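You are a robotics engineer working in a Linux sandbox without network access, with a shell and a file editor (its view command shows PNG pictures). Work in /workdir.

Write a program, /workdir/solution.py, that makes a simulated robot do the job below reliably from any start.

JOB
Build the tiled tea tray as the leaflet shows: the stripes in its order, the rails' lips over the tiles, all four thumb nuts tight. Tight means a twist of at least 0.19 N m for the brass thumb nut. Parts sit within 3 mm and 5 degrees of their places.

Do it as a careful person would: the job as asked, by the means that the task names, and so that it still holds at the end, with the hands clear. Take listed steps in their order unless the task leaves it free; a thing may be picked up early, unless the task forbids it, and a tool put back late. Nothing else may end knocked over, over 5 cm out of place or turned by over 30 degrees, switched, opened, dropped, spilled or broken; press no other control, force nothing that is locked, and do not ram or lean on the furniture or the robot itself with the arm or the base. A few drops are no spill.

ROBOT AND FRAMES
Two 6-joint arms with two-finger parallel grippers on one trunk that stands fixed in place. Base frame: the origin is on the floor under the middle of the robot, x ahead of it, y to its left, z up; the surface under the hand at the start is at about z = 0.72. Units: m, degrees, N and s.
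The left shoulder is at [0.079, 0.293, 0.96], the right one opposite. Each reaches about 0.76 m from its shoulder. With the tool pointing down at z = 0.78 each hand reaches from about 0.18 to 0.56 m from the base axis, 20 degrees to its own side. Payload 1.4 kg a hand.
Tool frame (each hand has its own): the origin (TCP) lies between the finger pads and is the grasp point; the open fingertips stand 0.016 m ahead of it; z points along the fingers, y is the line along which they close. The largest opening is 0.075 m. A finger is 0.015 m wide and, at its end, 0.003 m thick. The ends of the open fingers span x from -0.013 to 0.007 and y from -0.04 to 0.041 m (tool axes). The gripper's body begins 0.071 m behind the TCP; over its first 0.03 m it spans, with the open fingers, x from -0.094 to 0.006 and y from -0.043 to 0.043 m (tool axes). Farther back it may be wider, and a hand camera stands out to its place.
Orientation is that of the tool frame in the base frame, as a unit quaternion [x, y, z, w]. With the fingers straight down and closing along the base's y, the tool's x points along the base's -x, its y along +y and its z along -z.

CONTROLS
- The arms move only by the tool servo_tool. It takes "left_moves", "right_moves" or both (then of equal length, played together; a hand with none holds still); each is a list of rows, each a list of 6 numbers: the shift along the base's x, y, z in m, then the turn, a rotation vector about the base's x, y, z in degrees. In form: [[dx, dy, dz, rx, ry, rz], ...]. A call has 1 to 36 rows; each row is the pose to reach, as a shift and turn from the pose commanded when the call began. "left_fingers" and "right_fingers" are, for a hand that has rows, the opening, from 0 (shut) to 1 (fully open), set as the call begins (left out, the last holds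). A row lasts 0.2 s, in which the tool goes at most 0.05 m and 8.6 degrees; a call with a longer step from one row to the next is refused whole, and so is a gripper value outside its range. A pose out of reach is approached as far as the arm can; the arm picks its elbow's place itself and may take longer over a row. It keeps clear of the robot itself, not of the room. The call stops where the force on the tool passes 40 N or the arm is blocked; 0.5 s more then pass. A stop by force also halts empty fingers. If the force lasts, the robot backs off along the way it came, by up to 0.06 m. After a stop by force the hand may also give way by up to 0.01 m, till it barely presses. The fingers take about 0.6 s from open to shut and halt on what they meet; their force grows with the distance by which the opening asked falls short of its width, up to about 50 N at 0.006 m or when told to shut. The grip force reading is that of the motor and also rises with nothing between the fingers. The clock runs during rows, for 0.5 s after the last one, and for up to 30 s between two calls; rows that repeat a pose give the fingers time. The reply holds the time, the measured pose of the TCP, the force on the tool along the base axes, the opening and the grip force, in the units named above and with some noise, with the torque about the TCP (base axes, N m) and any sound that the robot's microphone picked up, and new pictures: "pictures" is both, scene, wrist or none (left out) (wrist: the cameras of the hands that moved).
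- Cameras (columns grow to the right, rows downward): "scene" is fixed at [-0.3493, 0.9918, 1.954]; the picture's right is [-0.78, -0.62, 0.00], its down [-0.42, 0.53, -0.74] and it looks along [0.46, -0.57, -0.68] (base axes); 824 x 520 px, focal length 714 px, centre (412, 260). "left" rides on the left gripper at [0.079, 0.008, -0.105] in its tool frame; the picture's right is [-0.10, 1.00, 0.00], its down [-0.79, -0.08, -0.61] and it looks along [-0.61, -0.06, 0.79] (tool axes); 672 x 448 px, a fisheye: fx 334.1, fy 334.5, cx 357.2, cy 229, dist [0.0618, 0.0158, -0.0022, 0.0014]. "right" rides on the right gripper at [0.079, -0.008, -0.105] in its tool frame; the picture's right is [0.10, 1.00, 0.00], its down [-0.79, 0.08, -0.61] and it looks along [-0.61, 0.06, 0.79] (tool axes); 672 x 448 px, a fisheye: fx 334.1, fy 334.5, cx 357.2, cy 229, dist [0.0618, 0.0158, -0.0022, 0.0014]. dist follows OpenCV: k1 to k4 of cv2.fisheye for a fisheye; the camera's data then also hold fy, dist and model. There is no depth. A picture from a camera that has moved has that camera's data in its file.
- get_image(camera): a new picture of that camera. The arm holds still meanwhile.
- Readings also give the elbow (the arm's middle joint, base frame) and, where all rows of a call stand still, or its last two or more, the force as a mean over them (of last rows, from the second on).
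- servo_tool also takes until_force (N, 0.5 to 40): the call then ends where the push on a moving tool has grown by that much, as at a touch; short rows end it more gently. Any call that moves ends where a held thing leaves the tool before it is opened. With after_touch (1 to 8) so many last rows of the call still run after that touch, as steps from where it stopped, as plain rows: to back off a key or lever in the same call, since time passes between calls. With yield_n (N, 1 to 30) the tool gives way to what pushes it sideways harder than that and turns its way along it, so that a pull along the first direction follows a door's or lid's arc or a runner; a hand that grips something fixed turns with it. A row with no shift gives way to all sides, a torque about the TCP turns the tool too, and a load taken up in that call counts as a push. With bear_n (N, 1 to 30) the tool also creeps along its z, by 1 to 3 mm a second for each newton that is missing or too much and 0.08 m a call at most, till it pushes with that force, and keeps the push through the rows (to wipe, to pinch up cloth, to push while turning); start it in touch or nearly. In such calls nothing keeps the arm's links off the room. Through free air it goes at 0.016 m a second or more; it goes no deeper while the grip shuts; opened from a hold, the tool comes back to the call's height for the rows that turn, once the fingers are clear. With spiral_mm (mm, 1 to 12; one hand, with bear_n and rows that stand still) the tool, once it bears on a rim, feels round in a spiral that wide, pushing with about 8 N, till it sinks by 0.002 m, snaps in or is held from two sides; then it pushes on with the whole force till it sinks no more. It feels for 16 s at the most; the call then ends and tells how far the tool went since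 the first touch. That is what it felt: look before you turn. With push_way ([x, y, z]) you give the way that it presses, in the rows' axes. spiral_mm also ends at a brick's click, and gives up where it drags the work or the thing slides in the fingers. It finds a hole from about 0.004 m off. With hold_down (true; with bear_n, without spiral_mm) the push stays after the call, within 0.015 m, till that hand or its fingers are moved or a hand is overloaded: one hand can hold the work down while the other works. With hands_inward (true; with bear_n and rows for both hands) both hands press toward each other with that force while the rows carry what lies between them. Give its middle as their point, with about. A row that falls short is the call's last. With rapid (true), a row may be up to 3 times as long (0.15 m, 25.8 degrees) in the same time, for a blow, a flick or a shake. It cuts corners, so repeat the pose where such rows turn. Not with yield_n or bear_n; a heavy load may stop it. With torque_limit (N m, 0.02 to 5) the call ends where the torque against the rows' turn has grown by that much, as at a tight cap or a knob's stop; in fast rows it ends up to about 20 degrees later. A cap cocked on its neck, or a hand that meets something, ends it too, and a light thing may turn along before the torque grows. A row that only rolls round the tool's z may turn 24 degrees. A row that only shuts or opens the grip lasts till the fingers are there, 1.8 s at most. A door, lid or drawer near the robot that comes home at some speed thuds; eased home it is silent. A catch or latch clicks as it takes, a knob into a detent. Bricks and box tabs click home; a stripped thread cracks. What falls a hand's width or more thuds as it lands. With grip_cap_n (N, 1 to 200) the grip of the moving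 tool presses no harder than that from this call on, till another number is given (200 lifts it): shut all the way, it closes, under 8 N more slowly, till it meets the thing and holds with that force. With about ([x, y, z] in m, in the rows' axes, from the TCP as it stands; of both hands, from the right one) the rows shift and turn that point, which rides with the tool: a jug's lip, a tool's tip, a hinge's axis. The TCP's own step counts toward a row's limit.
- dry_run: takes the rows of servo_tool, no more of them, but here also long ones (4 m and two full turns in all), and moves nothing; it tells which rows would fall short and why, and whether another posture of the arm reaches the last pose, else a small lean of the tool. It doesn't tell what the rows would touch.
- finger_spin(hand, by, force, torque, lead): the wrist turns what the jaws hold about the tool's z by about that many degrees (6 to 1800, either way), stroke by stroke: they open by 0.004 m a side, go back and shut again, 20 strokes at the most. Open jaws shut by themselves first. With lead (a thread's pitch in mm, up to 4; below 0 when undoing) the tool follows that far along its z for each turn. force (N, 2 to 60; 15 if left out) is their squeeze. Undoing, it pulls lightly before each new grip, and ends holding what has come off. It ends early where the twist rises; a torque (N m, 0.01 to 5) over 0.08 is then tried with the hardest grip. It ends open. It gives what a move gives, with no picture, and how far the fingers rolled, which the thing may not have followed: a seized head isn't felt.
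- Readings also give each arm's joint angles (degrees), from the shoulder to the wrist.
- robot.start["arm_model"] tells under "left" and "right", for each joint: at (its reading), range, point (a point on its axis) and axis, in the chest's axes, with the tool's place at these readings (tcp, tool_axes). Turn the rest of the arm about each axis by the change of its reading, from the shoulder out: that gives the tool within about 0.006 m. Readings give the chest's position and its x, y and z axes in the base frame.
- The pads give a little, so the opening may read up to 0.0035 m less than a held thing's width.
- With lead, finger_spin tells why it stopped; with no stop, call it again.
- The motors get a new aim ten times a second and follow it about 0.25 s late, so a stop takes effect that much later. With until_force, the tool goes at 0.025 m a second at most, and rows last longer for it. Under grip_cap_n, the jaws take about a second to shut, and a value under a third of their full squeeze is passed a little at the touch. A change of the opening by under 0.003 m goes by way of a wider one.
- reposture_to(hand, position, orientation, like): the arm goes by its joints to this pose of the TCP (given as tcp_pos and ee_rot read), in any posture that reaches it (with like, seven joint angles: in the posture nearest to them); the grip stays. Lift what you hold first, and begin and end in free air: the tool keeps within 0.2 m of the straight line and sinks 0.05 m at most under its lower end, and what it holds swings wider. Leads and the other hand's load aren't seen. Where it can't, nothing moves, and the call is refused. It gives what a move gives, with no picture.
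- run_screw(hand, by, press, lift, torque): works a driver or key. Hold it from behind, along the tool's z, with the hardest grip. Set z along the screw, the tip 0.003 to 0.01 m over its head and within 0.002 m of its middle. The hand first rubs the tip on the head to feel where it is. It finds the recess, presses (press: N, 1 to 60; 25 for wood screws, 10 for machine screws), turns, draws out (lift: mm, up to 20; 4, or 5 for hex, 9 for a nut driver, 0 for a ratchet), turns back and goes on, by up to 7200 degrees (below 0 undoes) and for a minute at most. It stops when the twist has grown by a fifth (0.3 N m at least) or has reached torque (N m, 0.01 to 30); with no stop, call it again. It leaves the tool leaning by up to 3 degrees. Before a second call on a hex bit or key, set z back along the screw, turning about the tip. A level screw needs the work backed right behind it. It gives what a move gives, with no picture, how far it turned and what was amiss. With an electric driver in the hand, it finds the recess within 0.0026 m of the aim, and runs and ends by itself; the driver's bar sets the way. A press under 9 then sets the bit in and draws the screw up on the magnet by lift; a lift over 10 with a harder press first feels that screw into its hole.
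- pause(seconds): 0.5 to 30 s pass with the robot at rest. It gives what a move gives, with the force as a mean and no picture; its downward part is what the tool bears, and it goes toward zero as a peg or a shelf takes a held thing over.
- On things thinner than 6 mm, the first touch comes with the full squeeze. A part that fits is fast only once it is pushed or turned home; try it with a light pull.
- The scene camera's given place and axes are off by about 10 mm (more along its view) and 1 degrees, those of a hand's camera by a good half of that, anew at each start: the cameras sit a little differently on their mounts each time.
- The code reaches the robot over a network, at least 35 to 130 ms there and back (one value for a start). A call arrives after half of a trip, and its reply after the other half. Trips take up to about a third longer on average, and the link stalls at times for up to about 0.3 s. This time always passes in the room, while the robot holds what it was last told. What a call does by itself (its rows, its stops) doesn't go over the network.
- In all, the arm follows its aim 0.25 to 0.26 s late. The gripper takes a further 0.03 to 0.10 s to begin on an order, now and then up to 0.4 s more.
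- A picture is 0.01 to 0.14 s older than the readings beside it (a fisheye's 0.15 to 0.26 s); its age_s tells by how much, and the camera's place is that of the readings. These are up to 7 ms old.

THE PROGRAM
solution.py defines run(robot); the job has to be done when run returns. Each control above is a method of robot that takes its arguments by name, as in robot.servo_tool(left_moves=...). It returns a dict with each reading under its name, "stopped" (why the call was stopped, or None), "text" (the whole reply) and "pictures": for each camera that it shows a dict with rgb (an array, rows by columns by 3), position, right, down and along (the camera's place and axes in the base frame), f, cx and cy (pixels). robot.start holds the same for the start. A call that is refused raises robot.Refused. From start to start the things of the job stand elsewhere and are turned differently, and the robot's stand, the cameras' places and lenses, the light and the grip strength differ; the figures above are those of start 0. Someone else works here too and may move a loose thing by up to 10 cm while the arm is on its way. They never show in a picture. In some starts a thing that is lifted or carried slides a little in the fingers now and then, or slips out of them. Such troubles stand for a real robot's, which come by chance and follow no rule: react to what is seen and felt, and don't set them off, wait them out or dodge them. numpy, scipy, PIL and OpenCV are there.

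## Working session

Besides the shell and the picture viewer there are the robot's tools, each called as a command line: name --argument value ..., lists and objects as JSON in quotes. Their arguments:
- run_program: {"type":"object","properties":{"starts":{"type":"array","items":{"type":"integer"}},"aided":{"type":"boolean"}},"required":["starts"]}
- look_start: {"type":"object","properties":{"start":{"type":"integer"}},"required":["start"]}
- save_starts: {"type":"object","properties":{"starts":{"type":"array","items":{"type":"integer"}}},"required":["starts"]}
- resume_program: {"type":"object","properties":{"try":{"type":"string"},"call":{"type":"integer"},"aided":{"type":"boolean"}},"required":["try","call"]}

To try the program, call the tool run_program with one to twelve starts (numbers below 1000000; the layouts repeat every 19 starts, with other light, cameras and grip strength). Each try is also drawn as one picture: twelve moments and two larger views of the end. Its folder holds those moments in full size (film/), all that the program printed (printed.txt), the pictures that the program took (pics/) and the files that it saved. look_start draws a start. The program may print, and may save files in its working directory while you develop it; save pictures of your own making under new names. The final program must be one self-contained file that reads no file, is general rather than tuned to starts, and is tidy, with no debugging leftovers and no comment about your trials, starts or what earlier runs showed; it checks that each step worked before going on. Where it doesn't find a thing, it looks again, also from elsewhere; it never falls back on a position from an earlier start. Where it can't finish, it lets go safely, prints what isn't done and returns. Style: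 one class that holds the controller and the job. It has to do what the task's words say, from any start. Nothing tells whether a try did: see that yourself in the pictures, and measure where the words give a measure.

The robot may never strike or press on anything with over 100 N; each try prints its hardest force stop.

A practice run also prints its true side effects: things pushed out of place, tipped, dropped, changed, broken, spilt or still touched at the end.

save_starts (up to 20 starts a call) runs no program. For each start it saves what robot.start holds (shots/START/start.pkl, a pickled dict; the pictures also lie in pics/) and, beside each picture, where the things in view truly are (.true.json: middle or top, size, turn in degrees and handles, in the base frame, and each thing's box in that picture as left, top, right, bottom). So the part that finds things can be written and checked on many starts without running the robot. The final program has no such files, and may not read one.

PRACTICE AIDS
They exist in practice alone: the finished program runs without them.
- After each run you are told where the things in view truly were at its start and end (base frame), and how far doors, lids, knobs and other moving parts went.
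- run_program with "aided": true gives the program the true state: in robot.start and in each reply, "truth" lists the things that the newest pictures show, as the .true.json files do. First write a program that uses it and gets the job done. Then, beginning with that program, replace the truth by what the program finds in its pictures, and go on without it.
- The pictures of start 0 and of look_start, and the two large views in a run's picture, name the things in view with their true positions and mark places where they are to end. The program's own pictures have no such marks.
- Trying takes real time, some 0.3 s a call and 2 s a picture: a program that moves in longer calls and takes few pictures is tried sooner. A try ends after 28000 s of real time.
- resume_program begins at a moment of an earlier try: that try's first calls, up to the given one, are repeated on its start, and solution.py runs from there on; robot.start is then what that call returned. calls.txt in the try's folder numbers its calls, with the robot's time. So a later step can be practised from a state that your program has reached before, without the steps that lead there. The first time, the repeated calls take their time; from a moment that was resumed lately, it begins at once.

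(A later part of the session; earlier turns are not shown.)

```bash
cd /workdir && cat src/d_arm.py src/e_search.py
```

```text
# ---------------------------------------------------------------- the arms
# Joints: azimuth, shoulder, elbow, wrist pitch, wrist lean and roll.  All of this takes stacks.

DOWN = np.diag([-1.0, 1.0, -1.0, 1.0])
SHOULDER_OUT, UPPER_ARM, FOREARM, ELBOW_STRAIGHT = 0.020, 0.264, 0.2522, 13.75 * DEG
WRIST, HAND, TCP_ASIDE = 0.0739, 0.1665, 0.0442
JOINT_LOW = np.array([-120, -12, 27, -60, -60, -113]) * DEG
JOINT_HIGH = np.array([120, 105, 152, 82, 60, 113]) * DEG
# Spread of an arm's errors: joint offsets, wrist sag, pose of its foot and of its tool, arm sag.
ARM_ERRORS = np.r_[np.full(6, 3.5 * DEG), 0.5 * DEG, 0.3 * DEG, np.full(3, 0.01), np.full(3, 0.6 * DEG),
                   np.full(3, 0.002), np.full(3, 0.4 * DEG), np.full(2, 0.6 * DEG)]


def about(axis, angle):
    angle = np.asarray(angle, float)
    pose = np.tile(np.eye(4), angle.shape + (1, 1))
    i, j = (axis + 1) % 3, (axis + 2) % 3
    pose[..., i, i] = pose[..., j, j] = np.cos(angle)
    pose[..., j, i], pose[..., i, j] = np.sin(angle), -np.sin(angle)
    return pose


def tool_pose(position, yaw=0.0, tilt=0.0, lean=0.0):
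    """Fingers down; tilt points them away from the camera, lean to one side."""
    return rigid(position) @ about(2, yaw) @ about(0, lean) @ about(1, -tilt) @ DOWN


def forward(joints):
    """The tool's pose in the frame of the arm's foot."""
    azimuth, shoulder, elbow, pitch, lean, roll = np.moveaxis(joints, -1, 0)
    return (about(2, azimuth) @ rigid((SHOULDER_OUT, 0, 0)) @ about(1, shoulder) @ rigid((0, 0, UPPER_ARM))
            @ about(1, elbow - ELBOW_STRAIGHT) @ rigid((0, 0, FOREARM)) @ about(1, pitch + ELBOW_STRAIGHT - np.pi)
            @ rigid((0, 0, -WRIST)) @ about(0, lean) @ about(2, roll) @ rigid((-TCP_ASIDE, 0, -HAND)) @ DOWN)


def backward(pose):
    """The joints for a tool pose.  Out of reach, the elbow goes on past straight."""
    wrist = pose[..., :3, 3] - TCP_ASIDE * pose[..., :3, 0] - HAND * pose[..., :3, 2]
    azimuth = np.arctan2(wrist[..., 1], wrist[..., 0])
    turn = about(2, -azimuth) @ pose @ DOWN
    slant = np.arctan2(turn[..., 0, 2], turn[..., 2, 2])
    out = norm(wrist[..., :2]) + WRIST * np.sin(slant) - SHOULDER_OUT
    up = wrist[..., 2] + WRIST * np.cos(slant)
    cosine = (out ** 2 + up ** 2 - UPPER_ARM ** 2 - FOREARM ** 2) / (2 * UPPER_ARM * FOREARM)
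    bend = np.arccos(np.clip(cosine, -1, 1)) - 3 * np.maximum(cosine - 1, 0)
    shoulder = np.arctan2(out, up) - np.arctan2(FOREARM * np.sin(bend), UPPER_ARM + FOREARM * np.cos(bend))
    elbow = bend + ELBOW_STRAIGHT
    return np.stack([azimuth, shoulder, elbow, slant + np.pi - shoulder - elbow,
                     -np.arcsin(np.clip(turn[..., 1, 2], -1, 1)), np.arctan2(turn[..., 1, 0], turn[..., 1, 1])], -1)


def joint_offsets(errors, joints):
    offsets = np.zeros_like(joints) + errors[:6]
    upper, fore = np.sin(joints[..., 1]), np.sin(joints[..., 1:3].sum(-1) - ELBOW_STRAIGHT)
    hand = np.sin(joints[..., 1:4].sum(-1))
    offsets[..., 1] += errors[20] * (upper + 0.6 * fore + 0.15 * hand - 1)
    offsets[..., 2] += errors[21] * (fore + 0.25 * hand - 1)
    offsets[..., 3] += errors[6] * hand
    offsets[..., 4] -= errors[7] * np.sin(joints[..., 4])
    return offsets


def true_tool(foot, errors, read):
    """Where the tool truly is when it reads like that."""
    joints = backward(inverse(foot) @ read)
    return (foot @ rigid(errors[8:11], errors[11:14]) @ forward(joints + joint_offsets(errors, joints))
            @ rigid(errors[14:17], errors[17:20]))


def joints_for(foot, errors, tool):
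    """The joints, as read and as they truly are, that put the tool there."""
    joints = backward(inverse(foot @ rigid(errors[8:11], errors[11:14])) @ tool
                      @ inverse(rigid(errors[14:17], errors[17:20])))
    return joints - joint_offsets(errors, joints), joints


def joint_room(joints):
    """The least distance of any joint from its limit; negative beyond it."""
    return np.minimum(joints - JOINT_LOW, JOINT_HIGH - joints).min(-1)


def stand_room(foot, read):
    """How far the gripper and its camera stay from the box round the robot's stand, which no arm enters."""
    x, y, z = np.moveaxis(read[..., :3, :] @ np.array([(-0.037, 0, -0.057, 1), (0.086, 0, -0.133, 1)]).T, -2, 0)
    beyond = np.maximum(np.stack([x - 0.142, np.abs(y) - 0.417, z - foot[2, 3] + 0.106], -1), 0)
    return (norm(beyond) - (0.09, 0.035)).min(-1)


def path_between(start, goal, pace):
    """Poses for the rows of a move, in the foot's frame.  The wrist swings round the foot, so that
    the way stays within reach, and a level load stays level."""
    def numbers(pose):
        wrist = pose[:3, 3] - TCP_ASIDE * pose[:3, 0] - HAND * pose[:3, 2]
        azimuth = np.arctan2(wrist[1], wrist[0])
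        turn = about(2, -azimuth) @ pose @ DOWN
        return np.array([azimuth, norm(wrist[:2]), pose[2, 3], np.arctan2(-turn[0, 1], turn[1, 1]),
                         np.arctan2(turn[2, 0], turn[2, 2]), np.arcsin(turn[2, 1])])

    def pose_at(share):
        azimuth, radius, height, yaw, tilt, lean = first + share * (last - first)
        pose = tool_pose((0, 0, 0), azimuth + yaw, tilt, lean)
        pose[:3, 3] = radius * about(2, azimuth)[:3, 0] + TCP_ASIDE * pose[:3, 0] + HAND * pose[:3, 2]
        pose[2, 3] = height
        drawn_in = np.tile(pose, (100, 1, 1))
        drawn_in[:, :3, 3] -= np.outer(0.002 * np.arange(100), about(2, azimuth)[:3, 0])
        joints = backward(drawn_in)
        joints = joints[np.argmax(joints[:, 2] > JOINT_LOW[2] - 7 * DEG)]
        pose = forward(np.clip(joints, JOINT_LOW - 7 * DEG, JOINT_HIGH + 4 * DEG))
        return raised(pose, height - pose[2, 3])

    first, last = numbers(start), numbers(goal)
    count = 6
    for margin in (1.0, 1.1, 1.1):
        poses = [pose_at(share) for share in np.linspace(0, 1, count + 1)]
        steps = np.array([difference(b, a) for a, b in zip(poses, poses[1:])])
        longest = max(norm(steps[:, :3]).max() / 0.044, norm(steps[:, 3:]).max() / (7.5 * DEG), 1e-6) / pace
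        if margin > 1 and longest < margin:
            break
        count = int(np.ceil(count * longest))
    return [pose_at((index + 1) / count) for index in range(count)]

# ---------------------------------------------------------------- finding things on the table

PLAN_STEP, CLUTTER_HEIGHT = 0.002, 0.085


def plan_view(views, origin, half, z=TABLE + 0.014, step=PLAN_STEP):
    """The log colours of a level square round the origin's pose, blended from the views."""
    grid = apply(flat_pose(*origin[:2, 3], z, yaw_of(origin)), ground_grid(-np.array(half), half, 0.0, step))
    total, weights = np.zeros(grid.shape, np.float32), np.zeros(grid.shape[:2], np.float32)
    for view in views:
        pixels, sight = project(view, grid), view.pose[:3, 3] - grid
        weight = sample(view.clear, pixels, True) * (sight[..., 2] / (sight * sight).sum(-1)) ** 4
        total += weight[..., None] * log_colour(balanced(view, sample(view.image, pixels)))
        weights += weight
    return Record(colour=total / np.maximum(weights, 1e-9)[..., None], seen=weights > 0, grid=grid)


def turned(plan, image, angle):
    """The image turned so that the direction at that angle runs along its rows; also a function
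    from a place in it to the point on the table."""
    rows, columns = image.shape[:2]
    c, s = np.cos(angle), np.sin(angle)
    size = np.array([abs(c) * rows + abs(s) * columns, abs(s) * rows + abs(c) * columns]).astype(int)
    matrix = np.array([[s, c], [c, -s]])
    matrix = np.c_[matrix, np.array([columns, rows]) / 2 - matrix @ size / 2]
    image = cv2.warpAffine(image, matrix, tuple(size.tolist()), flags=cv2.INTER_LINEAR | cv2.WARP_INVERSE_MAP)
    corner = plan.grid[0, 0]
    axes = np.array([plan.grid[0, 1] - corner, plan.grid[1, 0] - corner])
    return image, lambda row, column: corner + np.stack([column, row, np.ones_like(row)], -1) @ matrix.T @ axes


def peaks_of(score, floor, count):
    rows, columns = np.nonzero((score > floor) & (score >= cv2.dilate(score, np.ones((7, 7)))))
    order = np.argsort(-score[rows, columns])[:count]
    return rows[order], columns[order]


def find_board(views, origin, half):
    """The board's rough pose, its front toward the robot, or None."""
    step = 0.006
    plan = plan_view(views, origin, half, TABLE + FRAME_TOP, step)
    walnut = np.minimum(1.5 * walnut_in(plan.colour), 1) * plan.seen
    wood = likeness(plan.colour, (0, 0, 0), (0.6, 0.06, 0.12)) * plan.seen
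    best, pose = 0.4, None
    for angle in np.arange(0, np.pi, 4 * DEG):
        image, place = turned(plan, np.dstack([walnut, 0.3 * wood - walnut]).astype(np.float32), angle)
        inner, outer = cv2.blur(image, (55, 31)), cv2.blur(image[..., 1], (63, 39))
        score = inner[..., 0] + (outer * 63 * 39 - inner[..., 1] * 55 * 31) / (63 * 39 - 55 * 31)
        if score.max() > best:
            best, middle = score.max(), place(*np.unravel_index(score.argmax(), score.shape))
            pose = flat_pose(*middle[:2], TABLE, angle + yaw_of(origin))
    if pose is not None and pose[:2, 1] @ pose[:2, 3] < 0:
        pose = pose @ about(2, np.pi)
    return pose


def block(kind, pose, boxes):
    return Record(kind=kind, pose=pose, boxes=np.array(boxes))


def find_mats(plan):
    """The green mats, as things with a pose and a box."""
    green = (likeness(plan.colour, COLOURS['mat'], (0.6, 0.07, 0.12)) > 0.3).astype(np.uint8) * plan.seen
    green = cv2.morphologyEx(green, cv2.MORPH_OPEN, np.ones((2, 2)))
    count, labels = cv2.connectedComponents(cv2.dilate(green, np.ones((19, 19))))
    mats = []
    for label in range(1, count):
        points = plan.grid[(labels == label) & (green > 0)][:, :2]
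        if len(points) * PLAN_STEP ** 2 > 0.01:
            middle, size, angle = cv2.minAreaRect(points.astype(np.float32))
            mats.append(block('mat', flat_pose(*middle, TABLE, angle * DEG),
                              [box(size[0] / 2 - MM, size[1] / 2 - MM, 0, MAT_HEIGHT)]))
    return mats


def find_clutter(plan, board, things):
    """Whatever else stands beside or behind the kit, as rows of boxes."""
    bare = likeness(cv2.blur(plan.colour, (3, 3)), (-0.1, 0, -0.03), (0.9, 0.05, 0.055)) > 0.25
    local = apply(inverse(board.pose), plan.grid)
    other = ~bare & plan.seen & (local[..., 1] > -0.07)
    other &= (ground_height(plan.grid.reshape(-1, 3), things, 0.006) == TABLE).reshape(other.shape)
    other = (cv2.blur(other.astype(np.float32), (7, 7)) > 0.5).astype(np.uint8)
    other = cv2.morphologyEx(other, cv2.MORPH_OPEN, np.ones((19, 19)), borderValue=0)
    count, labels = cv2.connectedComponents(other)
    clutter = []
    for label in range(1, count):
        u, v = local[labels == label][:, :2].T
        bands = np.floor((v - v.min()) / 0.01)
        if len(u) * PLAN_STEP ** 2 > 0.004:
            clutter.append(block('clutter', board.pose, [
                [(u[bands == k].min(), v[bands == k].min(), 0), (u[bands == k].max(), v[bands == k].max(), CLUTTER_HEIGHT)]
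                for k in np.unique(bands)]))
    return clutter


def find_strips(plan, shapes):
    """Guesses at where strips of each (length, width) lie, as rows of score, x, y, yaw and colour.
    A strip needs a step of colour along both sides and at both ends."""
    scale = np.float32([1, 4, 2.5])
    image = plan.colour * scale
    heading = np.arctan2(*(plan.grid[1, 0] - plan.grid[0, 0])[1::-1])
    guesses = {shape: [np.zeros((0, 7))] for shape in shapes}
    for angle in np.arange(0, np.pi, 3 * DEG) if shapes else ():
        colour, place = turned(plan, image, angle)
        streaks, bands = cv2.blur(colour, (31, 1))[:, ::2], cv2.blur(colour, (2, 5))[:, ::2]
        sides = ((np.roll(streaks, 1, 0) - np.roll(streaks, -1, 0)) ** 2) @ np.ones(3, np.float32)
        ends = ((np.roll(bands, 1, 1) - np.roll(bands, -1, 1)) ** 2) @ np.ones(3, np.float32)
        sides, ends = (np.log(0.05 + g / (g + 0.008)) for g in (sides, cv2.dilate(ends, np.ones((1, 2)))))
        for length, width in shapes:
            end, piece = round(length / 4 / PLAN_STEP), round((length / 2 - 0.035) / 2 / PLAN_STEP)
            low, high = int(width / 2 / PLAN_STEP), round(width / PLAN_STEP) - int(width / 2 / PLAN_STEP)
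            loose = (sides + cv2.dilate(sides, np.ones((3, 1)))) / 2
            pair = np.roll(loose, low, 0) + np.roll(loose, -high, 0)
            score = pair + sum(np.roll(term, way * shift, 1)
                               for term, shift in ((pair, piece), (ends, end)) for way in (-1, 1))
            rows, columns = peaks_of(score, -6.5, 60)
            spots = np.clip(columns[:, None] + np.linspace(-piece, piece, 5).astype(int), 0, score.shape[1] - 1)
            inside = np.median(streaks[rows[:, None], spots], 1) / scale
            guesses[length, width].append(np.c_[score[rows, columns], place(rows, 2 * columns)[:, :2],
                                                np.full(len(rows), heading + angle), inside])
    return {shape: np.vstack(rows) for shape, rows in guesses.items()}


def find_beige(plan):
    """Rows of x, y and yaw, best first, where a strip of a wide tile's size is yellower than all round it.
    Little else tells a beige tile from the table's wood."""
    yellow = np.clip(0.02 - plan.colour[..., 2], 0, 0.12) * likeness(plan.colour, COLOURS['beige'], (0.9, 0.1, 1))
    heading, guesses = np.arctan2(*(plan.grid[1, 0] - plan.grid[0, 0])[1::-1]), []
    for angle in np.arange(0, np.pi, 3 * DEG):
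        image, place = turned(plan, (yellow * plan.seen).astype(np.float32), angle)
        sides, ends = cv2.blur(image, (65, 3)), cv2.blur(image, (5, 13))
        around = np.array([np.roll(band, way * shift, axis)
                           for band, shift, axis in ((sides, 11, 0), (ends, 40, 1)) for way in (-1, 1)])
        score = cv2.blur(image, (69, 15)) - (around.max(0) + around.mean(0)) / 2
        rows, columns = peaks_of(score, 0.01, 8)
        guesses.append(np.c_[score[rows, columns], place(rows, columns)[:, :2], np.full(len(rows), heading + angle)])
    guesses = np.vstack(guesses)
    return guesses[np.argsort(-guesses[:, 0]), 1:]


def find_discs(plan):
    """Places, best first, where a brass patch of a nut's size lies."""
    brass = likeness(plan.colour, COLOURS['brass'], (0.9, 0.3, 0.45)) * np.clip(-plan.colour[..., 2] / 0.4, 0, 1)
    brass = (brass * plan.seen).astype(np.float32)
    score = cv2.GaussianBlur(brass, (0, 0), 3) - cv2.GaussianBlur(brass, (0, 0), 9)
    return plan.grid[peaks_of(score, 0.12, 30)][:, :2]


def ground_height(points, things, margin=0.0):
    """The height of what lies under each point; the things count as wider by the margin."""
    heights = np.full(len(points), TABLE)
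    if not len(points):
        return heights
    middle = points[:, :2].mean(0)
    radius = norm(points[:, :2] - middle).max() + 2 * margin
    for thing in things:
        if norm(thing.pose[:2, 3] - middle) > radius + norm(np.abs(thing.boxes).max((0, 1))):
            continue
        local = apply(inverse(thing.pose), points)
        for low, high in thing.boxes:
            over = ((local[:, :2] > low[:2] - margin) & (local[:, :2] < high[:2] + margin)).all(1)
            if over.any():
                local[:, 2] = high[2]
                heights = np.where(over, np.maximum(heights, apply(thing.pose, local)[:, 2]), heights)
    return heights


def resting_pose(part, x, y, yaw, things, margin=0.0):
    """How the part lies there: on the two places that carry it, on both sides of its middle."""
    pose = flat_pose(x, y, TABLE, yaw)
    if part.kind == 'nut':
        return flat_pose(x, y, ground_height(pose[None, :3, 3], things, margin)[0], yaw)
    along = np.linspace(-0.49, 0.49, 40) * part.size[0]
    spots = np.vstack([np.c_[along, np.full(40, side * part.size[1]), 0 * along] for side in (-0.3, 0.3)])
    heights = ground_height(apply(pose, spots), things, margin).reshape(2, 40).max(0)
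    slopes = (heights[20:] - heights[:20, None]) / (along[20:] - along[:20, None])
    middles = heights[20:] - slopes * along[20:]
    pair = np.unravel_index(middles.argmax(), middles.shape)
    return flat_pose(x, y, middles[pair], yaw) @ about(1, -np.arctan(slopes[pair]))


def settle_part(part, things):
    """Takes the scatter out of a part's height and tilt, if it lies level on the things."""
    rest = resting_pose(part, *part.pose[:2, 3], yaw_of(part.pose), things, -0.002)
    step = difference(rest, part.pose)
    if rest[2, 2] > 0.9999 and abs(step[2]) < 0.003 and norm(step[3:]) < max(3 * DEG, 0.003 / part.size[0]):
        part.pose = rest


def part_freedom(part):
    """How a part may differ from its pose; one that lies level stays so."""
    if part.kind == 'nut' and part.place is not None:
        return freedom_of(0.3, 0.3, 1.5, 0, 0, 0)
    play, tilted = part.play, part.pose[2, 2] < 1 - 1e-9
    turn = 0 if part.kind == 'nut' else 0.06 * play / part.size[0]
    return freedom_of(play, play, 0.5 * tilted, 0.6 * tilted, 0.3 * tilted, turn, axes=part.pose)


def top_colours(views, part, others):
    """Log colours of the part's top, one row for each spot and view."""
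    spots = ground_grid(-0.4 * part.size, 0.41 * part.size, part.size[2], 0.006)[:, :3].reshape(-1, 3)
    spots, rows = apply(part.pose, spots), [np.zeros((0, 3))]
    for view in views:
        pixels = project(view, spots)
        shown = (sample(view.clear, pixels, True) > 0) & ~hidden(spots, view.pose[:3, 3], [part, *others])
        rows.append(log_colour(balanced(view, sample(view.image, pixels)))[shown])
    return np.vstack(rows)


def colour_name(colours, names):
    """The name that fits the colours best.  Glare only adds blue, so the yellower spots count."""
    if not len(colours):
        return None
    typical = np.r_[np.median(colours[:, :2], 0), np.percentile(colours[:, 2], 25)]
    return max(names, key=lambda name: likeness(typical, COLOURS[name], (0.6, 0.09, 0.14)))


def clearness(views, part, others):
    """From 0 to 1: how clearly the part shows in the views where it is thought to lie."""
    groups = support(views, part, others)
    if 0 not in groups or groups[0][1] < 8:
        return 0.0
    if part.kind == 'nut':
        return groups[0][0]
    ends = [share for group, (share, count) in groups.items() if group > 0 and count >= 3]
    return float(np.sqrt(groups[0][0] * np.mean(ends or [0.3])))


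def shift_to_edges(views, part, others, freedom, reach, pivot=None):
    edges = [edge for edge in (measure(view, part, others, reach) for view in views) if edge]
    if edges:
        pivot = part.pose[:3, 3] if pivot is None else pivot
        part.pose = nudged(part.pose, search_step(edges, pivot, freedom, reach), pivot)


def fit_loose(views, part, under, others, spread=4.0, reach=9):
    """Fits a part that lies about where its pose says, on those things.  Returns how clearly it shows."""
    def rest(margin):
        return resting_pose(part, *part.pose[:2, 3], yaw_of(part.pose), under, margin)

    def fit(pose, spread, tilt=0.0):
        part.pose, turn = pose, 0 if part.kind == 'nut' else 0.07 * spread / part.size[0]
        for share in (1.0, 0.3)[:1 + (tilt > 0)]:
            shift_to_edges(views, part, others, share * freedom_of(
                spread, spread * 0.7, 0.4 + tilt / 3, tilt, tilt, turn, axes=pose), reach)
        if part.kind != 'nut':
            shift_to_edges(views, part, others, freedom_of(2 * spread, 0, 0, 0, 0, 0, axes=part.pose), 2 * reach)
        freedom = freedom_of(2, 2, 0.5 + tilt / 4, 1.5 + tilt / 3, 0.4 + tilt / 3, turn > 0, axes=part.pose)
        polish(views, [part], [movable(part, freedom)], others, (1.5, 1.1))
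        return clearness(views, part, others) - 0.06 * (tilt > 0), part.pose

    tries = [fit(part.pose, spread)]
    if part.kind == 'rail' and part.place is None:
        tries.append(fit(part.pose @ flat_pose(0, 0.005, 0, np.pi), spread / 2))
    rests = [rest(margin) for margin in (0.005, -0.005)]
    if part.place is None and (not np.allclose(*rests, atol=0.003) or abs(rests[0][2, 3] - part.pose[2, 3]) > 0.001):
        tries += [fit(pose, spread / 2) for pose in rests]
    if part.kind == 'nut' and np.ptp([rest(margin)[2, 3] for margin in (-0.012, 0.014)]) > 0.002:
        tries += [fit(pose, spread / 2, 12.0) for pose in rests]
    merit, part.pose = max(tries, key=lambda attempt: attempt[0])
    return merit


def best_views(views, point, count=4):
    """The views that show the point best."""
    def merit(view):
        around = point + np.array([(0.04, 0, 0), (-0.04, 0, 0), (0, 0.04, 0), (0, -0.04, 0), (0, 0, 0)])
        sight = view.pose[:3, 3] - point
        return sample(view.clear, project(view, around), True).mean() ** 2 * sight[2] / (sight @ sight)

    return [view for view in sorted(views, key=merit, reverse=True)[:count] if merit(view) > 0]


def overlap(part, other):
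    """The share of the part's middle line that lies within the other part."""
    line = np.linspace(-0.45, 0.45, 15)[:, None] * (part.size[0], 0, 0) + (0, 0, part.size[2] / 2)
    local = apply(inverse(other.pose) @ part.pose, line) - (0, 0, other.size[2] / 2)
    return (np.abs(local) < other.size / 2 + (0, 0.002, 0.001)).all(1).mean()


def guess_places(plan, wanted, known):
    """For each wanted (kind, colour), the likeliest places apart from the known parts: (name, x, y, yaw)."""
    sizes = {name: tuple(make_part(*name).size[:2]) for name in sorted(set(wanted), key=KIT.index)}
    strips = find_strips(plan, {size for name, size in sizes.items() if name[0] != 'nut'})
    guesses = []
    for name, size in sizes.items():
        if name[0] == 'nut':
            places = np.array([(x, y, 0) for x, y in find_discs(plan)]).reshape(-1, 3)
        else:
            spread = (0.6, 0.25, 0.5) if name[0] == 'bar' else (0.6, 0.08, 0.17)
            like = likeness(strips[size][:, 4:], COLOURS[name[1] or 'walnut'], spread)
            order = np.argsort(-strips[size][:, 0] - np.log(like + 1e-9))
            places = strips[size][order[like[order] > 0.1], 1:4]
        loose = [part for part in known if part.kind != 'board' and part.place is None]
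        places = places[ground_height(places * (1, 1, 0), loose) == TABLE]
        for rank in range(5 + 2 * wanted.count(name) + 6 * (len(sizes) < 3)):
            if len(places):
                guesses.append((rank, name, *places[0]))
                step = places - places[0]
                places = places[(norm(step[:, :2]) > 0.015) | (np.abs(wrap(step[:, 2], np.pi)) > 12 * DEG)]
    return [guess[1:] for guess in sorted(guesses, key=lambda guess: guess[0])]


def fit_guess(views, name, x, y, yaw, known, mats):
    """The part of that shape that lies about there, with the colour that it shows, or None.
    One that seems to lie squarely on its like must show more clearly, as the edges may be the lower one's."""
    part, views = make_part(*name), best_views(views, np.array([x, y, TABLE + 0.01]))
    part.pose = resting_pose(part, x, y, yaw, mats + known) @ rigid((0, -0.0025 * (part.kind == 'rail'), 0))
    merit = fit_loose(views, part, mats + known, known)
    if merit < 0.4:
        return None
    own = {'tile': [colour for colour in WIDTHS if WIDTHS[colour] == part.size[1]], 'nut': ['brass']}
    own = own.get(part.kind, ['walnut'])
    colour = colour_name(top_colours(views, part, known), own + ['mat', 'walnut', 'beige'])
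    if colour not in own:
        return None
    part = make_part(part.kind, colour if part.kind == 'tile' else None, part.pose)
    sunk = Record(size=part.size, pose=raised(part.pose, -part.size[2]))
    part.merit = merit - 0.2 * any(overlap(sunk, other) > 0.5 for other in known
                                   if (other.kind, other.colour) == (part.kind, part.colour))
    return part if part.merit > 0.4 else None


def find_parts(views, plan, wanted, known, mats):
    """Finds as many as it can of the wanted (kind, colour) pairs, apart from the known parts."""
    found = []
    for name, x, y, yaw in guess_places(plan, wanted, known):
        sure = [part for part in found if part.merit > 0.6]
        guess = make_part(*name)
        guess.pose = resting_pose(guess, x, y, yaw, mats + known)
        if (sum((part.kind, part.colour) == name for part in sure) < wanted.count(name) + (name[0] == 'bar')
                and all(overlap(guess, part) < 0.3 or part.size[0] < guess.size[0] for part in sure)):
            found += filter(None, [fit_guess(views, name, x, y, yaw, known, mats)])
    chosen, wanted = [], list(wanted)
    for part in sorted(found, key=lambda part: -part.merit - 0.5 * (part.kind == 'rail')):
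        if (part.kind, part.colour) in wanted and all(overlap(part, other) < 0.3 for other in chosen + known):
            wanted.remove((part.kind, part.colour))
            chosen.append(part)
    return chosen


def align_views(views, board, parts):
    """Fits the views and the parts to one another.  Returns each view's information matrix."""
    freedom = freedom_of(5, 5, 5, 1, 1, 1)
    free = [movable(view, freedom) for view in views]
    for view in views:
        edges = [edge for edge in (measure(view, part, [], 9) for part in (board, *parts)) if edge]
        if edges:
            pivot = np.vstack([edge.points for edge in edges]).mean(0)
            view.pose = nudged(view.pose, -search_step(edges, pivot, freedom_of(3, 3, 2, 0.4, 0.4, 0.4), 9), pivot)
    free += [movable(part, freedom_of(4, 4, 0.4, 0.5, 0.3, 1.5, axes=part.pose)) for part in parts]
    information, scale = polish(views, [board, *parts], free, widths=(3, 2, 1.3)), np.linalg.inv(freedom)
    return [scale.T @ information[k:k + 6, k:k + 6] @ scale for k in range(0, 6 * len(views), 6)]


def find_moved(views, board, load):
    """The motion of a board that has been moved with its load, or None."""
    shape, origin, best = tuple(board.size[:2]), board.pose, (0.45, None)
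    guesses = find_strips(plan_view(views, origin, (0.3, 0.24), TABLE + FRAME_TOP), [shape])[shape]
    for _, x, y, yaw in guesses[np.argsort(-guesses[:, 0])[:12], :4]:
        motion = flat_pose(x, y, TABLE, yaw_of(origin) + wrap(yaw - yaw_of(origin), np.pi)) @ inverse(origin)
        view = Record(**dict(vars(views[0]), pose=inverse(motion) @ views[0].pose))
        share = register(view, load, load, freedom_of(6, 6, 1, 0.2, 0.2, 2), origin[:3, 3], 14) or 0.0
        if share > best[0]:
            moved = views[0].pose @ inverse(view.pose) @ origin
            best = share, flat_pose(*moved[:2, 3], TABLE, yaw_of(moved)) @ inverse(origin)
    return best[1]


def seated_freedom(part):
    return freedom_of(1.5, 1, 1, 1 if part.kind == 'tile' else 0.3, 0.14 / part.size[0], 0.5, axes=part.pose)


def fit_seated(views, part, others):
    """Fits a part that should lie flat but may ride on something with a side or an end.
    Returns how clearly it shows."""
    start, tries = part.pose, []
    lifts = [(0, 0, 0)] + [(0, way, 0.004) for way in (-1, 1)] + [(1, way, 0.009) for way in (-1, 1) if part.kind == 'tile']
    for axis, way, lift in lifts:
        low = -way * part.size[axis] / 2 * np.eye(3)[axis]
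        turn = np.cross(-unit(low), UP) * np.arcsin(lift / part.size[axis])
        part.pose = start @ nudged(np.eye(4), np.r_[0, 0, 0, turn], low)
        shift_to_edges(views, part, others, seated_freedom(part) * (1.5 if lift else 0.7), 9)
        polish(views, [part], [movable(part, seated_freedom(part))], others, (1.5, 1.1))
        tries.append((clearness(views, part, others) - 0.03 * (lift > 0), part.pose))
        if tries[0][0] > 0.7:
            break
    merit, part.pose = max(tries, key=lambda attempt: attempt[0])
    return merit


def highest_side(part):
    """The middle of that lower edge of the part which lies highest."""
    middles = apply(part.pose, np.array([(1, 0, 0), (-1, 0, 0), (0, 1, 0), (0, -1, 0)]) * part.size / 2)
    return middles[middles[:, 2].argmax()]
```

```bash
cd /workdir && cat src/e_touch.py src/f_controller.py
```

```text
# ---------------------------------------------------------------- grips
# A grip is the tool's pose in the part's frame.

GRIP_DEPTH = {'tile': 0.0042, 'rail': 0.0055, 'bar': 0.006, 'nut': 0.008}
HOVER, PLAY = 0.026, 0.0055


def grip_width(part):
    return part.size[1] + 0.005 * (part.kind == 'rail')


def symmetries(part):
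    """The turns after which the part looks the same."""
    return about(2, np.linspace(0, 2 * np.pi, {'rail': 1, 'nut': 24}.get(part.kind, 2), endpoint=False))


def grips_on(part):
    """Ways to hold a part: their poses and costs, and whether they are square enough to fit it with."""
    reach, best = {'tile': (0.06, -0.02), 'rail': (0.125, -0.105), 'bar': (0.06, -0.025), 'nut': (0, 0)}[part.kind]
    skews = {'tile': (0, -14, 14, -28, 28), 'rail': (0, 180), 'nut': (0, 7)}.get(part.kind, (0,))
    width, poses, costs, square = grip_width(part), [], [], []
    for tilt, lean, skew in itertools.product(range(-16 * (part.kind == 'nut'), 41, 8), (0, -7, 7, -14, 14), skews):
        slope = width * abs(np.sin(lean * DEG))
        if slope < 0.0045:
            pose = tool_pose((0, 0, 0), skew * DEG, tilt * DEG, lean * DEG)
            straight = lean == 0 and skew % 180 == 0
            depth = GRIP_DEPTH[part.kind] if straight else 0.0055 if part.kind == 'nut' else 0.008
            height = part.size[2] - depth + 0.003 * abs(np.sin(tilt * DEG)) + slope / 2 + PLAY * abs(np.sin(lean * DEG))
            for offset in np.arange(-reach, reach + MM, 0.01):
                tip = (offset * np.sign(np.cos(skew * DEG)), (width - part.size[1]) / 2, height)
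                pose[:3, 3] = tip - TIP * pose[:3, 2]
                poses.append(pose.copy())
                costs.append(((offset - best) / 0.04) ** 2 + (tilt / 20) ** 2
                             + abs(lean) / 6 + abs(wrap(skew, 180)) / 7)
                square.append(straight and tilt <= 24 and (part.kind != 'tile' or offset < 0.015))
    return Record(poses=np.array(poses), costs=np.array(costs), square=np.array(square))


def upright(part, pose):
    """The pose by which a part is gripped: a nut that leans is taken as if it lay level."""
    if part.kind != 'nut':
        return pose
    return flat_pose(*(pose[:3, 3] + NUT_HEIGHT / 2 * (pose[:3, 2] - UP)), yaw_of(pose))


def leans(part):
    return part.kind == 'nut' and part.pose[2, 2] < np.cos(6 * DEG)


def hand_points(gap):
    """Points on the hand's lower faces, in the tool's frame: of the fingertips, and of the rest."""
    z = np.r_[TIP:0.003:-0.003, 0.0:-0.066:-0.005]
    thickness, back = np.interp(z, FINGER_Z, FINGER_THICKNESS), np.interp(z, FINGER_Z, FINGER_BACK)
    front = np.full_like(z, FINGER_FRONT)
    fingers = np.vstack([np.c_[x, side * (gap / 2 + y), z] for side in (-1, 1) for x, y in (
        (front, thickness), (back, 0 * z + MM), ((front + back) / 2, thickness * 0.6))])
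    body = ground_grid((-0.094, -0.05), (0.01, 0.051), -0.068, 0.0125).reshape(-1, 3)
    camera = ground_grid((0.03, -0.02), (0.111, 0.021), -0.088, 0.02).reshape(-1, 3)
    return fingers[fingers[:, 2] > 0.002], np.vstack([fingers[fingers[:, 2] <= 0.002], body, camera])


def dip(grip):
    """How a tile in that grip is pitched, its far end on the pocket's floor, so that the fingertips
    stay above its neighbour."""
    far, tips = -np.sign(grip[0, 0]), apply(grip, hand_points(0.0)[0])
    x, _, z = tips[tips[:, 2].argmin()]
    slope = (TILE_HEIGHT + 0.0035 - z) / (TILE_LENGTH / 2 - far * x)
    return nudged(np.eye(4), np.array([0, 0, 0, 0, far * slope, 0]), np.array([far * TILE_LENGTH / 2, 0, 0]))


def hand_clear(tools, gap, things):
    """For a stack of tool poses: whether the hand stays clear of the things and the table."""
    clear = np.ones(len(tools), bool)
    for points, beside, above in zip(hand_points(gap), (0.0012, 0.004), (0.0004, 0.003)):
        if clear.any():
            world = (points @ tools[clear, :3, :3].transpose(0, 2, 1) + tools[clear, None, :3, 3]).reshape(-1, 3)
            low = world[:, 2] < TABLE + CLUTTER_HEIGHT + above
            free = ~low
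            free[low] = world[low, 2] > ground_height(world[low], things, beside) + above
            clear[clear] = free.reshape(-1, len(points)).all(1)
    return clear


def footprint(part, margin=0.0):
    """Points all over the underside of a part, in its frame."""
    half = np.array([part.size[0], grip_width(part)]) / 2 + margin
    xs, ys = (np.linspace(-h, h, int(h / 0.002) + 2) for h in half)
    return np.stack(np.broadcast_arrays(xs[:, None], ys + (grip_width(part) - part.size[1]) / 2, 0.0), -1).reshape(-1, 3)


def level_spot(part, x, y, yaw, things):
    """The pose in which the part would lie level there, with room round it, or None."""
    pose = flat_pose(x, y, 0, yaw)
    spots = footprint(part, 0.009)
    heights = ground_height(apply(pose, spots), things)
    pose[2, 3] = heights.max()
    carried = spots[heights > pose[2, 3] - 0.001, :2]
    needed = np.minimum(part.size[:2] * (0.25, 0.4) + 0.004, 0.06) if part.kind != 'nut' else part.size[:2] / 2
    if (carried.max(0) > needed).all() and (carried.min(0) < -needed).all() and len(carried) > 0.4 * len(spots):
        return pose
    return None


def push_poses(part, point, way, tip_height):
    """Tool poses, with their costs, in which the shut fingers touch the part's side at that point,
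    ready to push it that way."""
    options = list(itertools.product(np.arange(0, 360, 15), (-12, 0, 12, 24, 34), (0, -15, 15, -30, 30, -40, 40, -50, 50)))
    heading = np.arctan2(way[1], way[0])
    poses = np.array([tool_pose((0, 0, 0), heading + yaw * DEG, tilt * DEG, lean * DEG) for yaw, tilt, lean in options])
    fingers = np.vstack(hand_points(0.0))
    fingers = fingers[fingers[:, 2] > -0.03] @ poses[:, :3, :3].transpose(0, 2, 1)
    poses[:, 2, 3] = tip_height - fingers[..., 2].min(1)
    below = fingers[..., 2] + poses[:, None, 2, 3] < point[2] + 0.001
    foremost = fingers[np.arange(len(poses)), np.where(below, fingers @ way, -1).argmax(1)]
    middle = (fingers * below[..., None]).sum(1) / below.sum(1)[:, None]
    poses[:, :2, 3] = (point - middle - ((foremost - middle) @ way)[:, None] * way)[:, :2]
    yaw, tilt, lean = np.array(options).T
    return poses, (tilt / 20) ** 2 + (lean / 20) ** 2 + np.abs(np.sin(2 * yaw * DEG)) + 2 * np.maximum(np.cos(yaw * DEG), 0)


def pushes_on(part, pose, things):
    """Pushes that slide the part along itself, or swing one end round the other, short of the things.
    Each has its stroke (point, way, distance, height of the fingertips) and the pose that it leads to."""
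    def blocked(pose):
        spots = apply(pose, footprint(part, 0.004))
        return (ground_height(spots, things) > spots[:, 2] + 0.003).sum()

    (end, side, top), touching, pushes = part.size * (0.5, 0.5, 1), blocked(pose), []
    turns = about(2, np.arange(0, 360, 30 if part.kind == 'nut' else 180) * DEG)
    for turn, swing in itertools.product(turns, (0,) if part.kind == 'nut' else (0, -1, 1)):
        point, pivot = apply(pose @ turn, [(end - 0.015 * abs(swing), -swing * side, top), (0.005 - end, 0, top)])
        for distance in (0.012, 0.025, 0.04, 0.06, 0.085):
            step = np.r_[0, 0, 0, swing * UP / norm(point - pivot)] if swing else np.r_[unit(pivot - point) * (1, 1, 0), 0, 0, 0]
            motion = nudged(np.eye(4), distance * step, pivot)
            if blocked(motion @ pose) > touching:
                break
            stroke = point, unit(apply(motion, point) - point), distance, point[2] - top + 0.004
            pushes.append(Record(stroke=stroke, pose=motion @ pose))
    return pushes


def nut_grip(yaw, tilt):
    """A grip on a nut that stands on its stud."""
    pose = tool_pose((0, 0, 0), yaw, tilt)
    pose[:3, 3] = (NUT_HEIGHT - GRIP_DEPTH['nut'] + 0.003 * abs(np.sin(tilt))) * UP - TIP * pose[:3, 2]
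    return pose


def longest_run(flags):
    """The slice of the longest stretch of true flags."""
    ends = np.flatnonzero(np.diff(np.r_[0, flags, 0])).reshape(-1, 2)
    return slice(*max(ends, key=np.ptp, default=(0, 0)))


def chances(part, offsets, blur):
    """How likely each of the part's holes goes over its stud, at offsets of (along, across, turn)."""
    across = offsets[..., 1:2] + offsets[..., 2:] * HOLES[part.kind]
    return 1 / (1 + np.exp(np.minimum((np.hypot(offsets[..., :1], across) - CATCH[part.kind]) / blur, 30)))


def possible_errors(grip):
    """Samples of how a held part may truly lie off from where pictures put it: along, across, turn."""
    random = np.random.default_rng(0)
    errors = random.normal(size=(1500, 3)) * (0.7 * MM, 0.55 * MM, 0.25 * DEG) * random.choice((1, 1, 1, 2), (1500, 1))
    errors[:, 1] -= errors[:, 2] * grip[0, 3]
    errors[0] = 0
    return errors

ATTEMPTS, MOST_STROKES = 7, 36
TIGHT, TWIST_MARGIN = 0.19, 0.11  # N m; the margin is for the joints' friction in the reading


class TrayBuilder:
    """The controller of both arms, and the job.  A step that goes wrong raises RuntimeError."""

    def __init__(self, robot):
        self.robot, self.arms, self.workers = robot, {}, []
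        self.board, self.parts, self.mats, self.clutter, self.lost = None, [], [], [], None
        for side, way in zip(SIDES, (1, -1)):
            picture = robot.start['pictures'][side]
            arm = Record(side=side, way=way, foot=rigid((0.06, 0.3 * way, robot.start['chest position'][2])),
                         errors=np.zeros(len(ARM_ERRORS)), fix=np.eye(4), sure_fix=np.eye(4),
                         wood=wood_colour(picture), held=None, grip=None, parked=False)
            self.take_readings(arm, robot.start)
            arm.command, arm.mount = arm.read, inverse(arm.read) @ camera_pose(picture)
            self.arms[side] = arm

    # ------------------------------------------------------------ moving

    def take_readings(self, arm, reply):
        arm.read = quaternion_pose(reply[f'{arm.side}_tcp_pos'], reply[f'{arm.side}_ee_rot'])
        arm.gap, arm.force = reply[f'{arm.side}_finger_gap'], np.array(reply[f'{arm.side}_force'])

    def tool(self, arm):
        """Where the tool truly is."""
        return arm.fix @ true_tool(arm.foot, arm.errors, arm.read)

    def reading_for(self, arm, tool):
        return arm.foot @ forward(joints_for(arm.foot, arm.errors, inverse(arm.fix) @ tool)[0])

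    def read_point(self, arm, point):
        """Where a point near the tool is, in the terms of the arm's readings."""
        return apply(arm.read @ inverse(self.tool(arm)), point)

    def room(self, arm, tools):
        """How far, as an angle, the arm stays from its limits at these tool poses."""
        read, true = joints_for(arm.foot, arm.errors, tools)
        return np.min([joint_room(read), joint_room(true), (stand_room(arm.foot, arm.foot @ forward(read)) - 0.003) / 0.07], 0)

    def servo(self, arm, commands, gap=None, picture=False, may_stop=False, **options):
        """Plays commanded poses, in as many calls as they need."""
        if gap is not None:
            options[f'{arm.side}_fingers'] = float(np.clip(gap / 0.075, 0, 1))
        while commands:
            steps = [difference(pose, arm.command) for pose in commands[:36]]
            count = next((i for i, step in enumerate(steps) if norm(step[3:]) > 172 * DEG), len(steps))
            options[f'{arm.side}_moves'] = [(step / np.repeat([1, DEG], 3)).tolist() for step in steps[:count]]
            if picture and count == len(commands):
                options['pictures'] = 'wrist'
            reply = self.robot.servo_tool(**options)
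            self.take_readings(arm, reply)
            arm.command, commands = commands[count - 1], commands[count:]
            lag = difference(arm.read, arm.command)
            if reply['stopped'] or 'out of reach' in reply['text'] and (norm(lag[:3]) > 0.012 or norm(lag[3:]) > 4 * DEG):
                arm.command = arm.read
            if arm.held:
                arm.held.pose = self.tool(arm) @ arm.grip
            dbg_servo(self, arm, reply)  #dbg
            if reply['stopped']:
                if may_stop:
                    break
                raise RuntimeError(f'the {arm.side} hand was stopped')
        return reply

    def move(self, arm, *goals, pace=1.0, rest=1, **options):
        """Takes the tool through true poses, resting so many rows at the last."""
        commands, to_foot = [arm.command], inverse(arm.foot)
        for goal in goals:
            if self.room(arm, inverse(arm.fix) @ goal) < -6 * DEG:
                raise RuntimeError(f'a place is out of the {arm.side} hand\'s reach')
            rows = path_between(to_foot @ commands[-1], to_foot @ self.reading_for(arm, goal), pace)
            commands += [arm.foot @ row for row in rows + rows[-1:]]
        arm.parked = arm.parked and not goals
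        commands = commands[1:-1] + commands[-1:] * rest
        return self.servo(arm, commands, **options)

    def correct(self, arm, goal, **options):
        """Adds to the command most of what the tool still lacks of the goal, against the joints' friction."""
        step = 0.8 * difference(goal, self.tool(arm))
        step /= max(1, norm(step[:3]) / 0.02, norm(step[3:]) / (4 * DEG))
        return self.servo(arm, [nudged(arm.command, step)] * 2, **options)

    def safe_height(self, arm):
        """The height of the TCP at which the hand and its load pass over everything."""
        tops = [apply(thing.pose, thing.boxes[:, 1])[:, 2].max() for thing in self.things() if thing is not arm.held]
        return max(tops, default=TABLE + 0.1) + TIP + (0.028 if arm.held else 0.02)

    def lifted(self, arm, pose, height):
        """The pose raised to that height, and drawn in as far as the arm needs for it."""
        pose = raised(pose, max(height - pose[2, 3], 0))
        inward = unit(np.r_[arm.foot[:2, 3] - pose[:2, 3], 0])
        options = np.array([rigid(inward * distance) @ pose for distance in np.arange(0, 0.15, 0.005)])
        return options[np.argmax(self.room(arm, options) > -2 * DEG)]

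    def travel(self, arm, goal, **options):
        """Goes up, across and down to the goal, with the other arm out of the way.  An unusual lag
        there is allowed for from then on."""
        for other in self.arms.values():
            if other is not arm:
                self.park(other)
        here, height = self.tool(arm), self.safe_height(arm)
        if norm(difference(goal, here)[:2]) > 0.08:
            arm.fix = np.eye(4)
            here = self.tool(arm)
        reply = self.move(arm, self.lifted(arm, here, height), self.lifted(arm, goal, height), goal, **options)
        lag, usual = difference(arm.read, arm.command), np.repeat([1.5 * MM, 0.4 * DEG], 3)
        arm.command = nudged(arm.command, 0.8 * (lag - np.clip(lag, -usual, usual)))
        return reply

    def park(self, arm):
        if not arm.parked:
            azimuth, height = arm.way * 42 * DEG, TABLE + 0.23
            place = arm.foot[:3, 3] + 0.27 * about(2, azimuth)[:3, 0]
            here = self.tool(arm)
            self.move(arm, self.lifted(arm, here, self.safe_height(arm)),
                      tool_pose((*(arm.foot[:2, 3] + (0.27, 0)), height), 0, 10 * DEG),
                      tool_pose((*place[:2], height), azimuth, 10 * DEG))
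            arm.parked = True

    def distance(self, arm, pose):
        return norm(pose[:2, 3] - arm.foot[:2, 3])

    def nearest_arm(self, pose):
        return min(self.workers, key=lambda arm: self.distance(arm, pose))

    def remoteness(self, part):
        return self.distance(self.nearest_arm(part.pose), part.pose)

    def things(self):
        return [self.board, *self.parts] if self.board else []

    # ------------------------------------------------------------ surveying

    def viewpoint(self, arm, target, yaw, tilt, distance):
        """A tool pose from which the camera sees the target, turned by yaw from the arm's heading."""
        outward = unit(np.r_[target[:2] - arm.foot[:2, 3], 0])
        for back in np.r_[np.arange(0, 0.3, 0.01), -np.arange(0, 0.3, 0.01)]:
            pose = tool_pose((0, 0, 0), np.arctan2(outward[1], outward[0]) + yaw, tilt)
            sight = pose[:3, :3] @ (-np.sin(17 * DEG), 0, np.cos(17 * DEG))
            pose[:3, 3] = target - distance * sight - pose[:3, :3] @ arm.mount[:3, 3] - back * outward
            pose[2, 3] = max(pose[2, 3], self.safe_height(arm) + 0.02)
            if self.room(arm, pose) > (3 if arm.errors.any() else 9) * DEG and norm(pose[:2, 3] - arm.foot[:2, 3]) > 0.17:
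                return pose
        return None

    def view_of(self, arm, reply):
        tool = self.tool(arm)
        view = make_view(reply['pictures'][arm.side], tool @ arm.mount, arm.wood)
        mask_hand(view, tool, arm.gap)
        return view

    def sight_board(self):
        """Finds the board roughly: in the first pictures, else in new ones from other places."""
        pictures = self.robot.start['pictures']
        views = [make_view(pictures['scene'], camera_pose(pictures['scene']), wood_colour(pictures['scene']))]
        views += [self.view_of(arm, self.robot.start) for arm in self.arms.values()]
        for side, y in (('right', -0.1), ('left', 0.1), ('right', -0.4), ('left', 0.4), (None, None)):
            pose = find_board(views, flat_pose(0.42, 0, 0, 0), (0.33, 0.75))
            if pose is not None:
                self.board = make_part('board', pose=pose)
                return
            if side:
                arm = self.arms[side]
                goal = self.viewpoint(arm, np.array([0.42, y, TABLE]), 0, 10 * DEG, 0.34)
                views = [self.view_of(arm, self.travel(arm, goal, rest=3, picture=True))]
        raise RuntimeError('the board is not to be seen')

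    def photograph(self, arm, targets, gap):
        """Pictures of (place on the board's plane, yaw, tilt, distance), each with its readings."""
        shots = []
        for place, yaw, tilt, distance in targets:
            goal = self.viewpoint(arm, apply(self.board.pose, (*place, 0)), yaw * DEG, tilt * DEG, distance)
            if goal is not None:
                reply = self.travel(arm, goal, rest=3, gap=gap, picture=True)
                shots.append(Record(arm=arm, read=arm.read, gap=arm.gap, weight=None,
                                    picture=reply['pictures'][arm.side]))
        return shots

    def develop(self, shot):
        arm = shot.arm
        tool = true_tool(arm.foot, arm.errors, shot.read)
        view = make_view(shot.picture, tool @ arm.mount, arm.wood)
        mask_hand(view, tool, shot.gap)
        return view

    def calibrate(self, arm, sightings):
        """Measures where the arm's camera sits and how its readings err, on pictures of the board."""
        shots = self.photograph(arm, [((0, 0), arm.way * yaw, tilt, distance) for yaw, tilt, distance in (
            (0, 10, 0.34), (50, 15, 0.31), (90, 8, 0.28), (20, 32, 0.31), (-10, 3, 0.25), (-45, 12, 0.29),
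            (-85, 25, 0.29))], 0.075)
        arm.wood = np.median([wood_colour(shot.picture) for shot in shots], 0)
        mean = dict(shots[0].picture, rgb=np.mean([shot.picture['rgb'] for shot in shots], 0, np.float32))
        arm.mount, share = fit_mount(make_view(mean, arm.mount, arm.wood), np.mean([shot.gap for shot in shots]))
        dbg('mount', arm.side, share)  #dbg
        for spread in (1.0, 0.3, 1.5):
            self.sight(shots, sightings, spread)
        return sum(shot.weight is not None for shot in shots) >= 4 and share > 0.5

    def sight(self, shots, sightings, spread):
        """Adds those shots to the sightings in which the board can be made out."""
        for shot in shots:
            if shot.weight is None:
                view = self.develop(shot)
                weight, clear = lock_on_board(view, self.board, spread * freedom_of(25, 25, 25, 4, 4, 4))
                dbg('lock', shot.arm.side, clear)  #dbg
                if clear > 0.6:
                    shot.on_board, shot.weight = inverse(self.board.pose) @ view.pose, weight
                    sightings.append(shot)
                    self.fit_errors(sightings)

    def fit_errors(self, sightings):
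        """Fits both arms' errors and the board's place to the cameras' poses as seen on the board."""
        size, origin = len(ARM_ERRORS), self.board.pose
        scatter = np.diag(np.repeat([0.6 * MM, 0.15 * DEG], 3) ** 2)

        def board_at(x):
            return nudged(origin, np.r_[x[-3:-1], 0, 0, 0, x[-1]])

        def misfit(x, shot):
            errors = x[:size] if shot.arm.side == 'left' else x[size:-3]
            return difference(board_at(x) @ shot.on_board, true_tool(shot.arm.foot, errors, shot.read) @ shot.arm.mount)

        x = np.r_[self.arms['left'].errors, self.arms['right'].errors, 0, 0, 0]
        spread = np.r_[ARM_ERRORS, ARM_ERRORS, 0.05, 0.05, 0.2]
        for shot in sightings:
            if len(sightings) < 4 or not hasattr(shot, 'slopes'):
                base = misfit(x, shot)
                shot.slopes = np.array([base - misfit(x + step, shot) for step in 1e-5 * np.eye(len(x))]).T / 1e-5
        for _ in range(3):
            information, pull = np.diag(spread ** -2), -x / spread ** 2
            for shot in sightings:
                weight, off = np.linalg.inv(np.linalg.inv(shot.weight) + scatter), misfit(x, shot)
                weight /= np.sqrt(1 + off @ weight @ off / 25)
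                information += shot.slopes.T @ weight @ shot.slopes
                pull += shot.slopes.T @ weight @ off
            x = x + np.linalg.solve(information, pull)
        self.arms['left'].errors, self.arms['right'].errors, self.board.pose = x[:size], x[size:-3], board_at(x)
        dbg_fit(np.array([misfit(x, shot) for shot in sightings]))  #dbg

    def survey(self):
        """Calibrates the arms on the board, then finds the mats and the kit's parts around it."""
        self.sight_board()
        self.workers = [arm for arm in self.arms.values() if self.distance(arm, self.board.pose) < 0.68]
        sightings, shots = [], []
        for arm in reversed(self.workers):
            if not self.calibrate(arm, sightings) and not self.calibrate(arm, sightings):
                raise RuntimeError(f'the {arm.side} camera does not make out the board')
            for side in (-arm.way,) if len(self.workers) > 1 else (1, -1):
                shots += self.photograph(arm, [((side * u, v), side * yaw, 12, 0.29) for u, v, yaw in (
                    (0.10, 0.22, -25), (0.30, 0.20, 30), (0.40, 0.08, -30), (0.36, -0.06, 20), (0.27, -0.08, -20),
                    (0.22, -0.02, 50))], 0)
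        dbg_save(self, 'shots', sightings, shots)  #dbg
        self.take_stock(sightings, shots)

    def take_stock(self, sightings, shots):
        """Finds the mats and the parts in the survey's pictures.  The first finds serve to align the
        views, doubtful parts are then found anew, and the calibration is refined."""
        board, everything = self.board, sightings + shots
        self.sight(shots, sightings, 0.3)
        views = [self.develop(shot) for shot in everything]
        for shot, view in zip(everything, views):
            if shot.weight is not None:
                view.pose = board.pose @ shot.on_board
        for index in range(3):
            plan = plan_view(views, board.pose @ rigid((0, 0.11, 0)), (0.64, 0.31))
            self.mats = find_mats(plan)
            self.parts = [part for part in self.parts
                          if clearness(best_views(views, part.pose[:3, 3]), part, []) > 0.68]
            self.parts += find_parts(views, plan, self.missing(), self.things(), self.mats)
            if index < 2:
                weights = align_views(views, board, self.parts)
            dbg('stock', len(self.parts), 'missing', self.missing())  #dbg
        self.clutter, to_board = find_clutter(plan, board, self.things() + self.mats), inverse(board.pose)
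        for shot, view, weight in zip(everything, views, weights):
            shot.on_board, shot.weight = to_board @ view.pose, weight
        self.fit_errors(everything)
        for thing in self.parts + self.mats + self.clutter:
            thing.pose = board.pose @ to_board @ thing.pose
        for part in self.parts:
            settle_part(part, self.others(part))
        return views, plan  #dbg

    def missing(self):
        names = list(KIT)
        for part in self.parts:
            names.remove((part.kind, part.colour))
        return names
```

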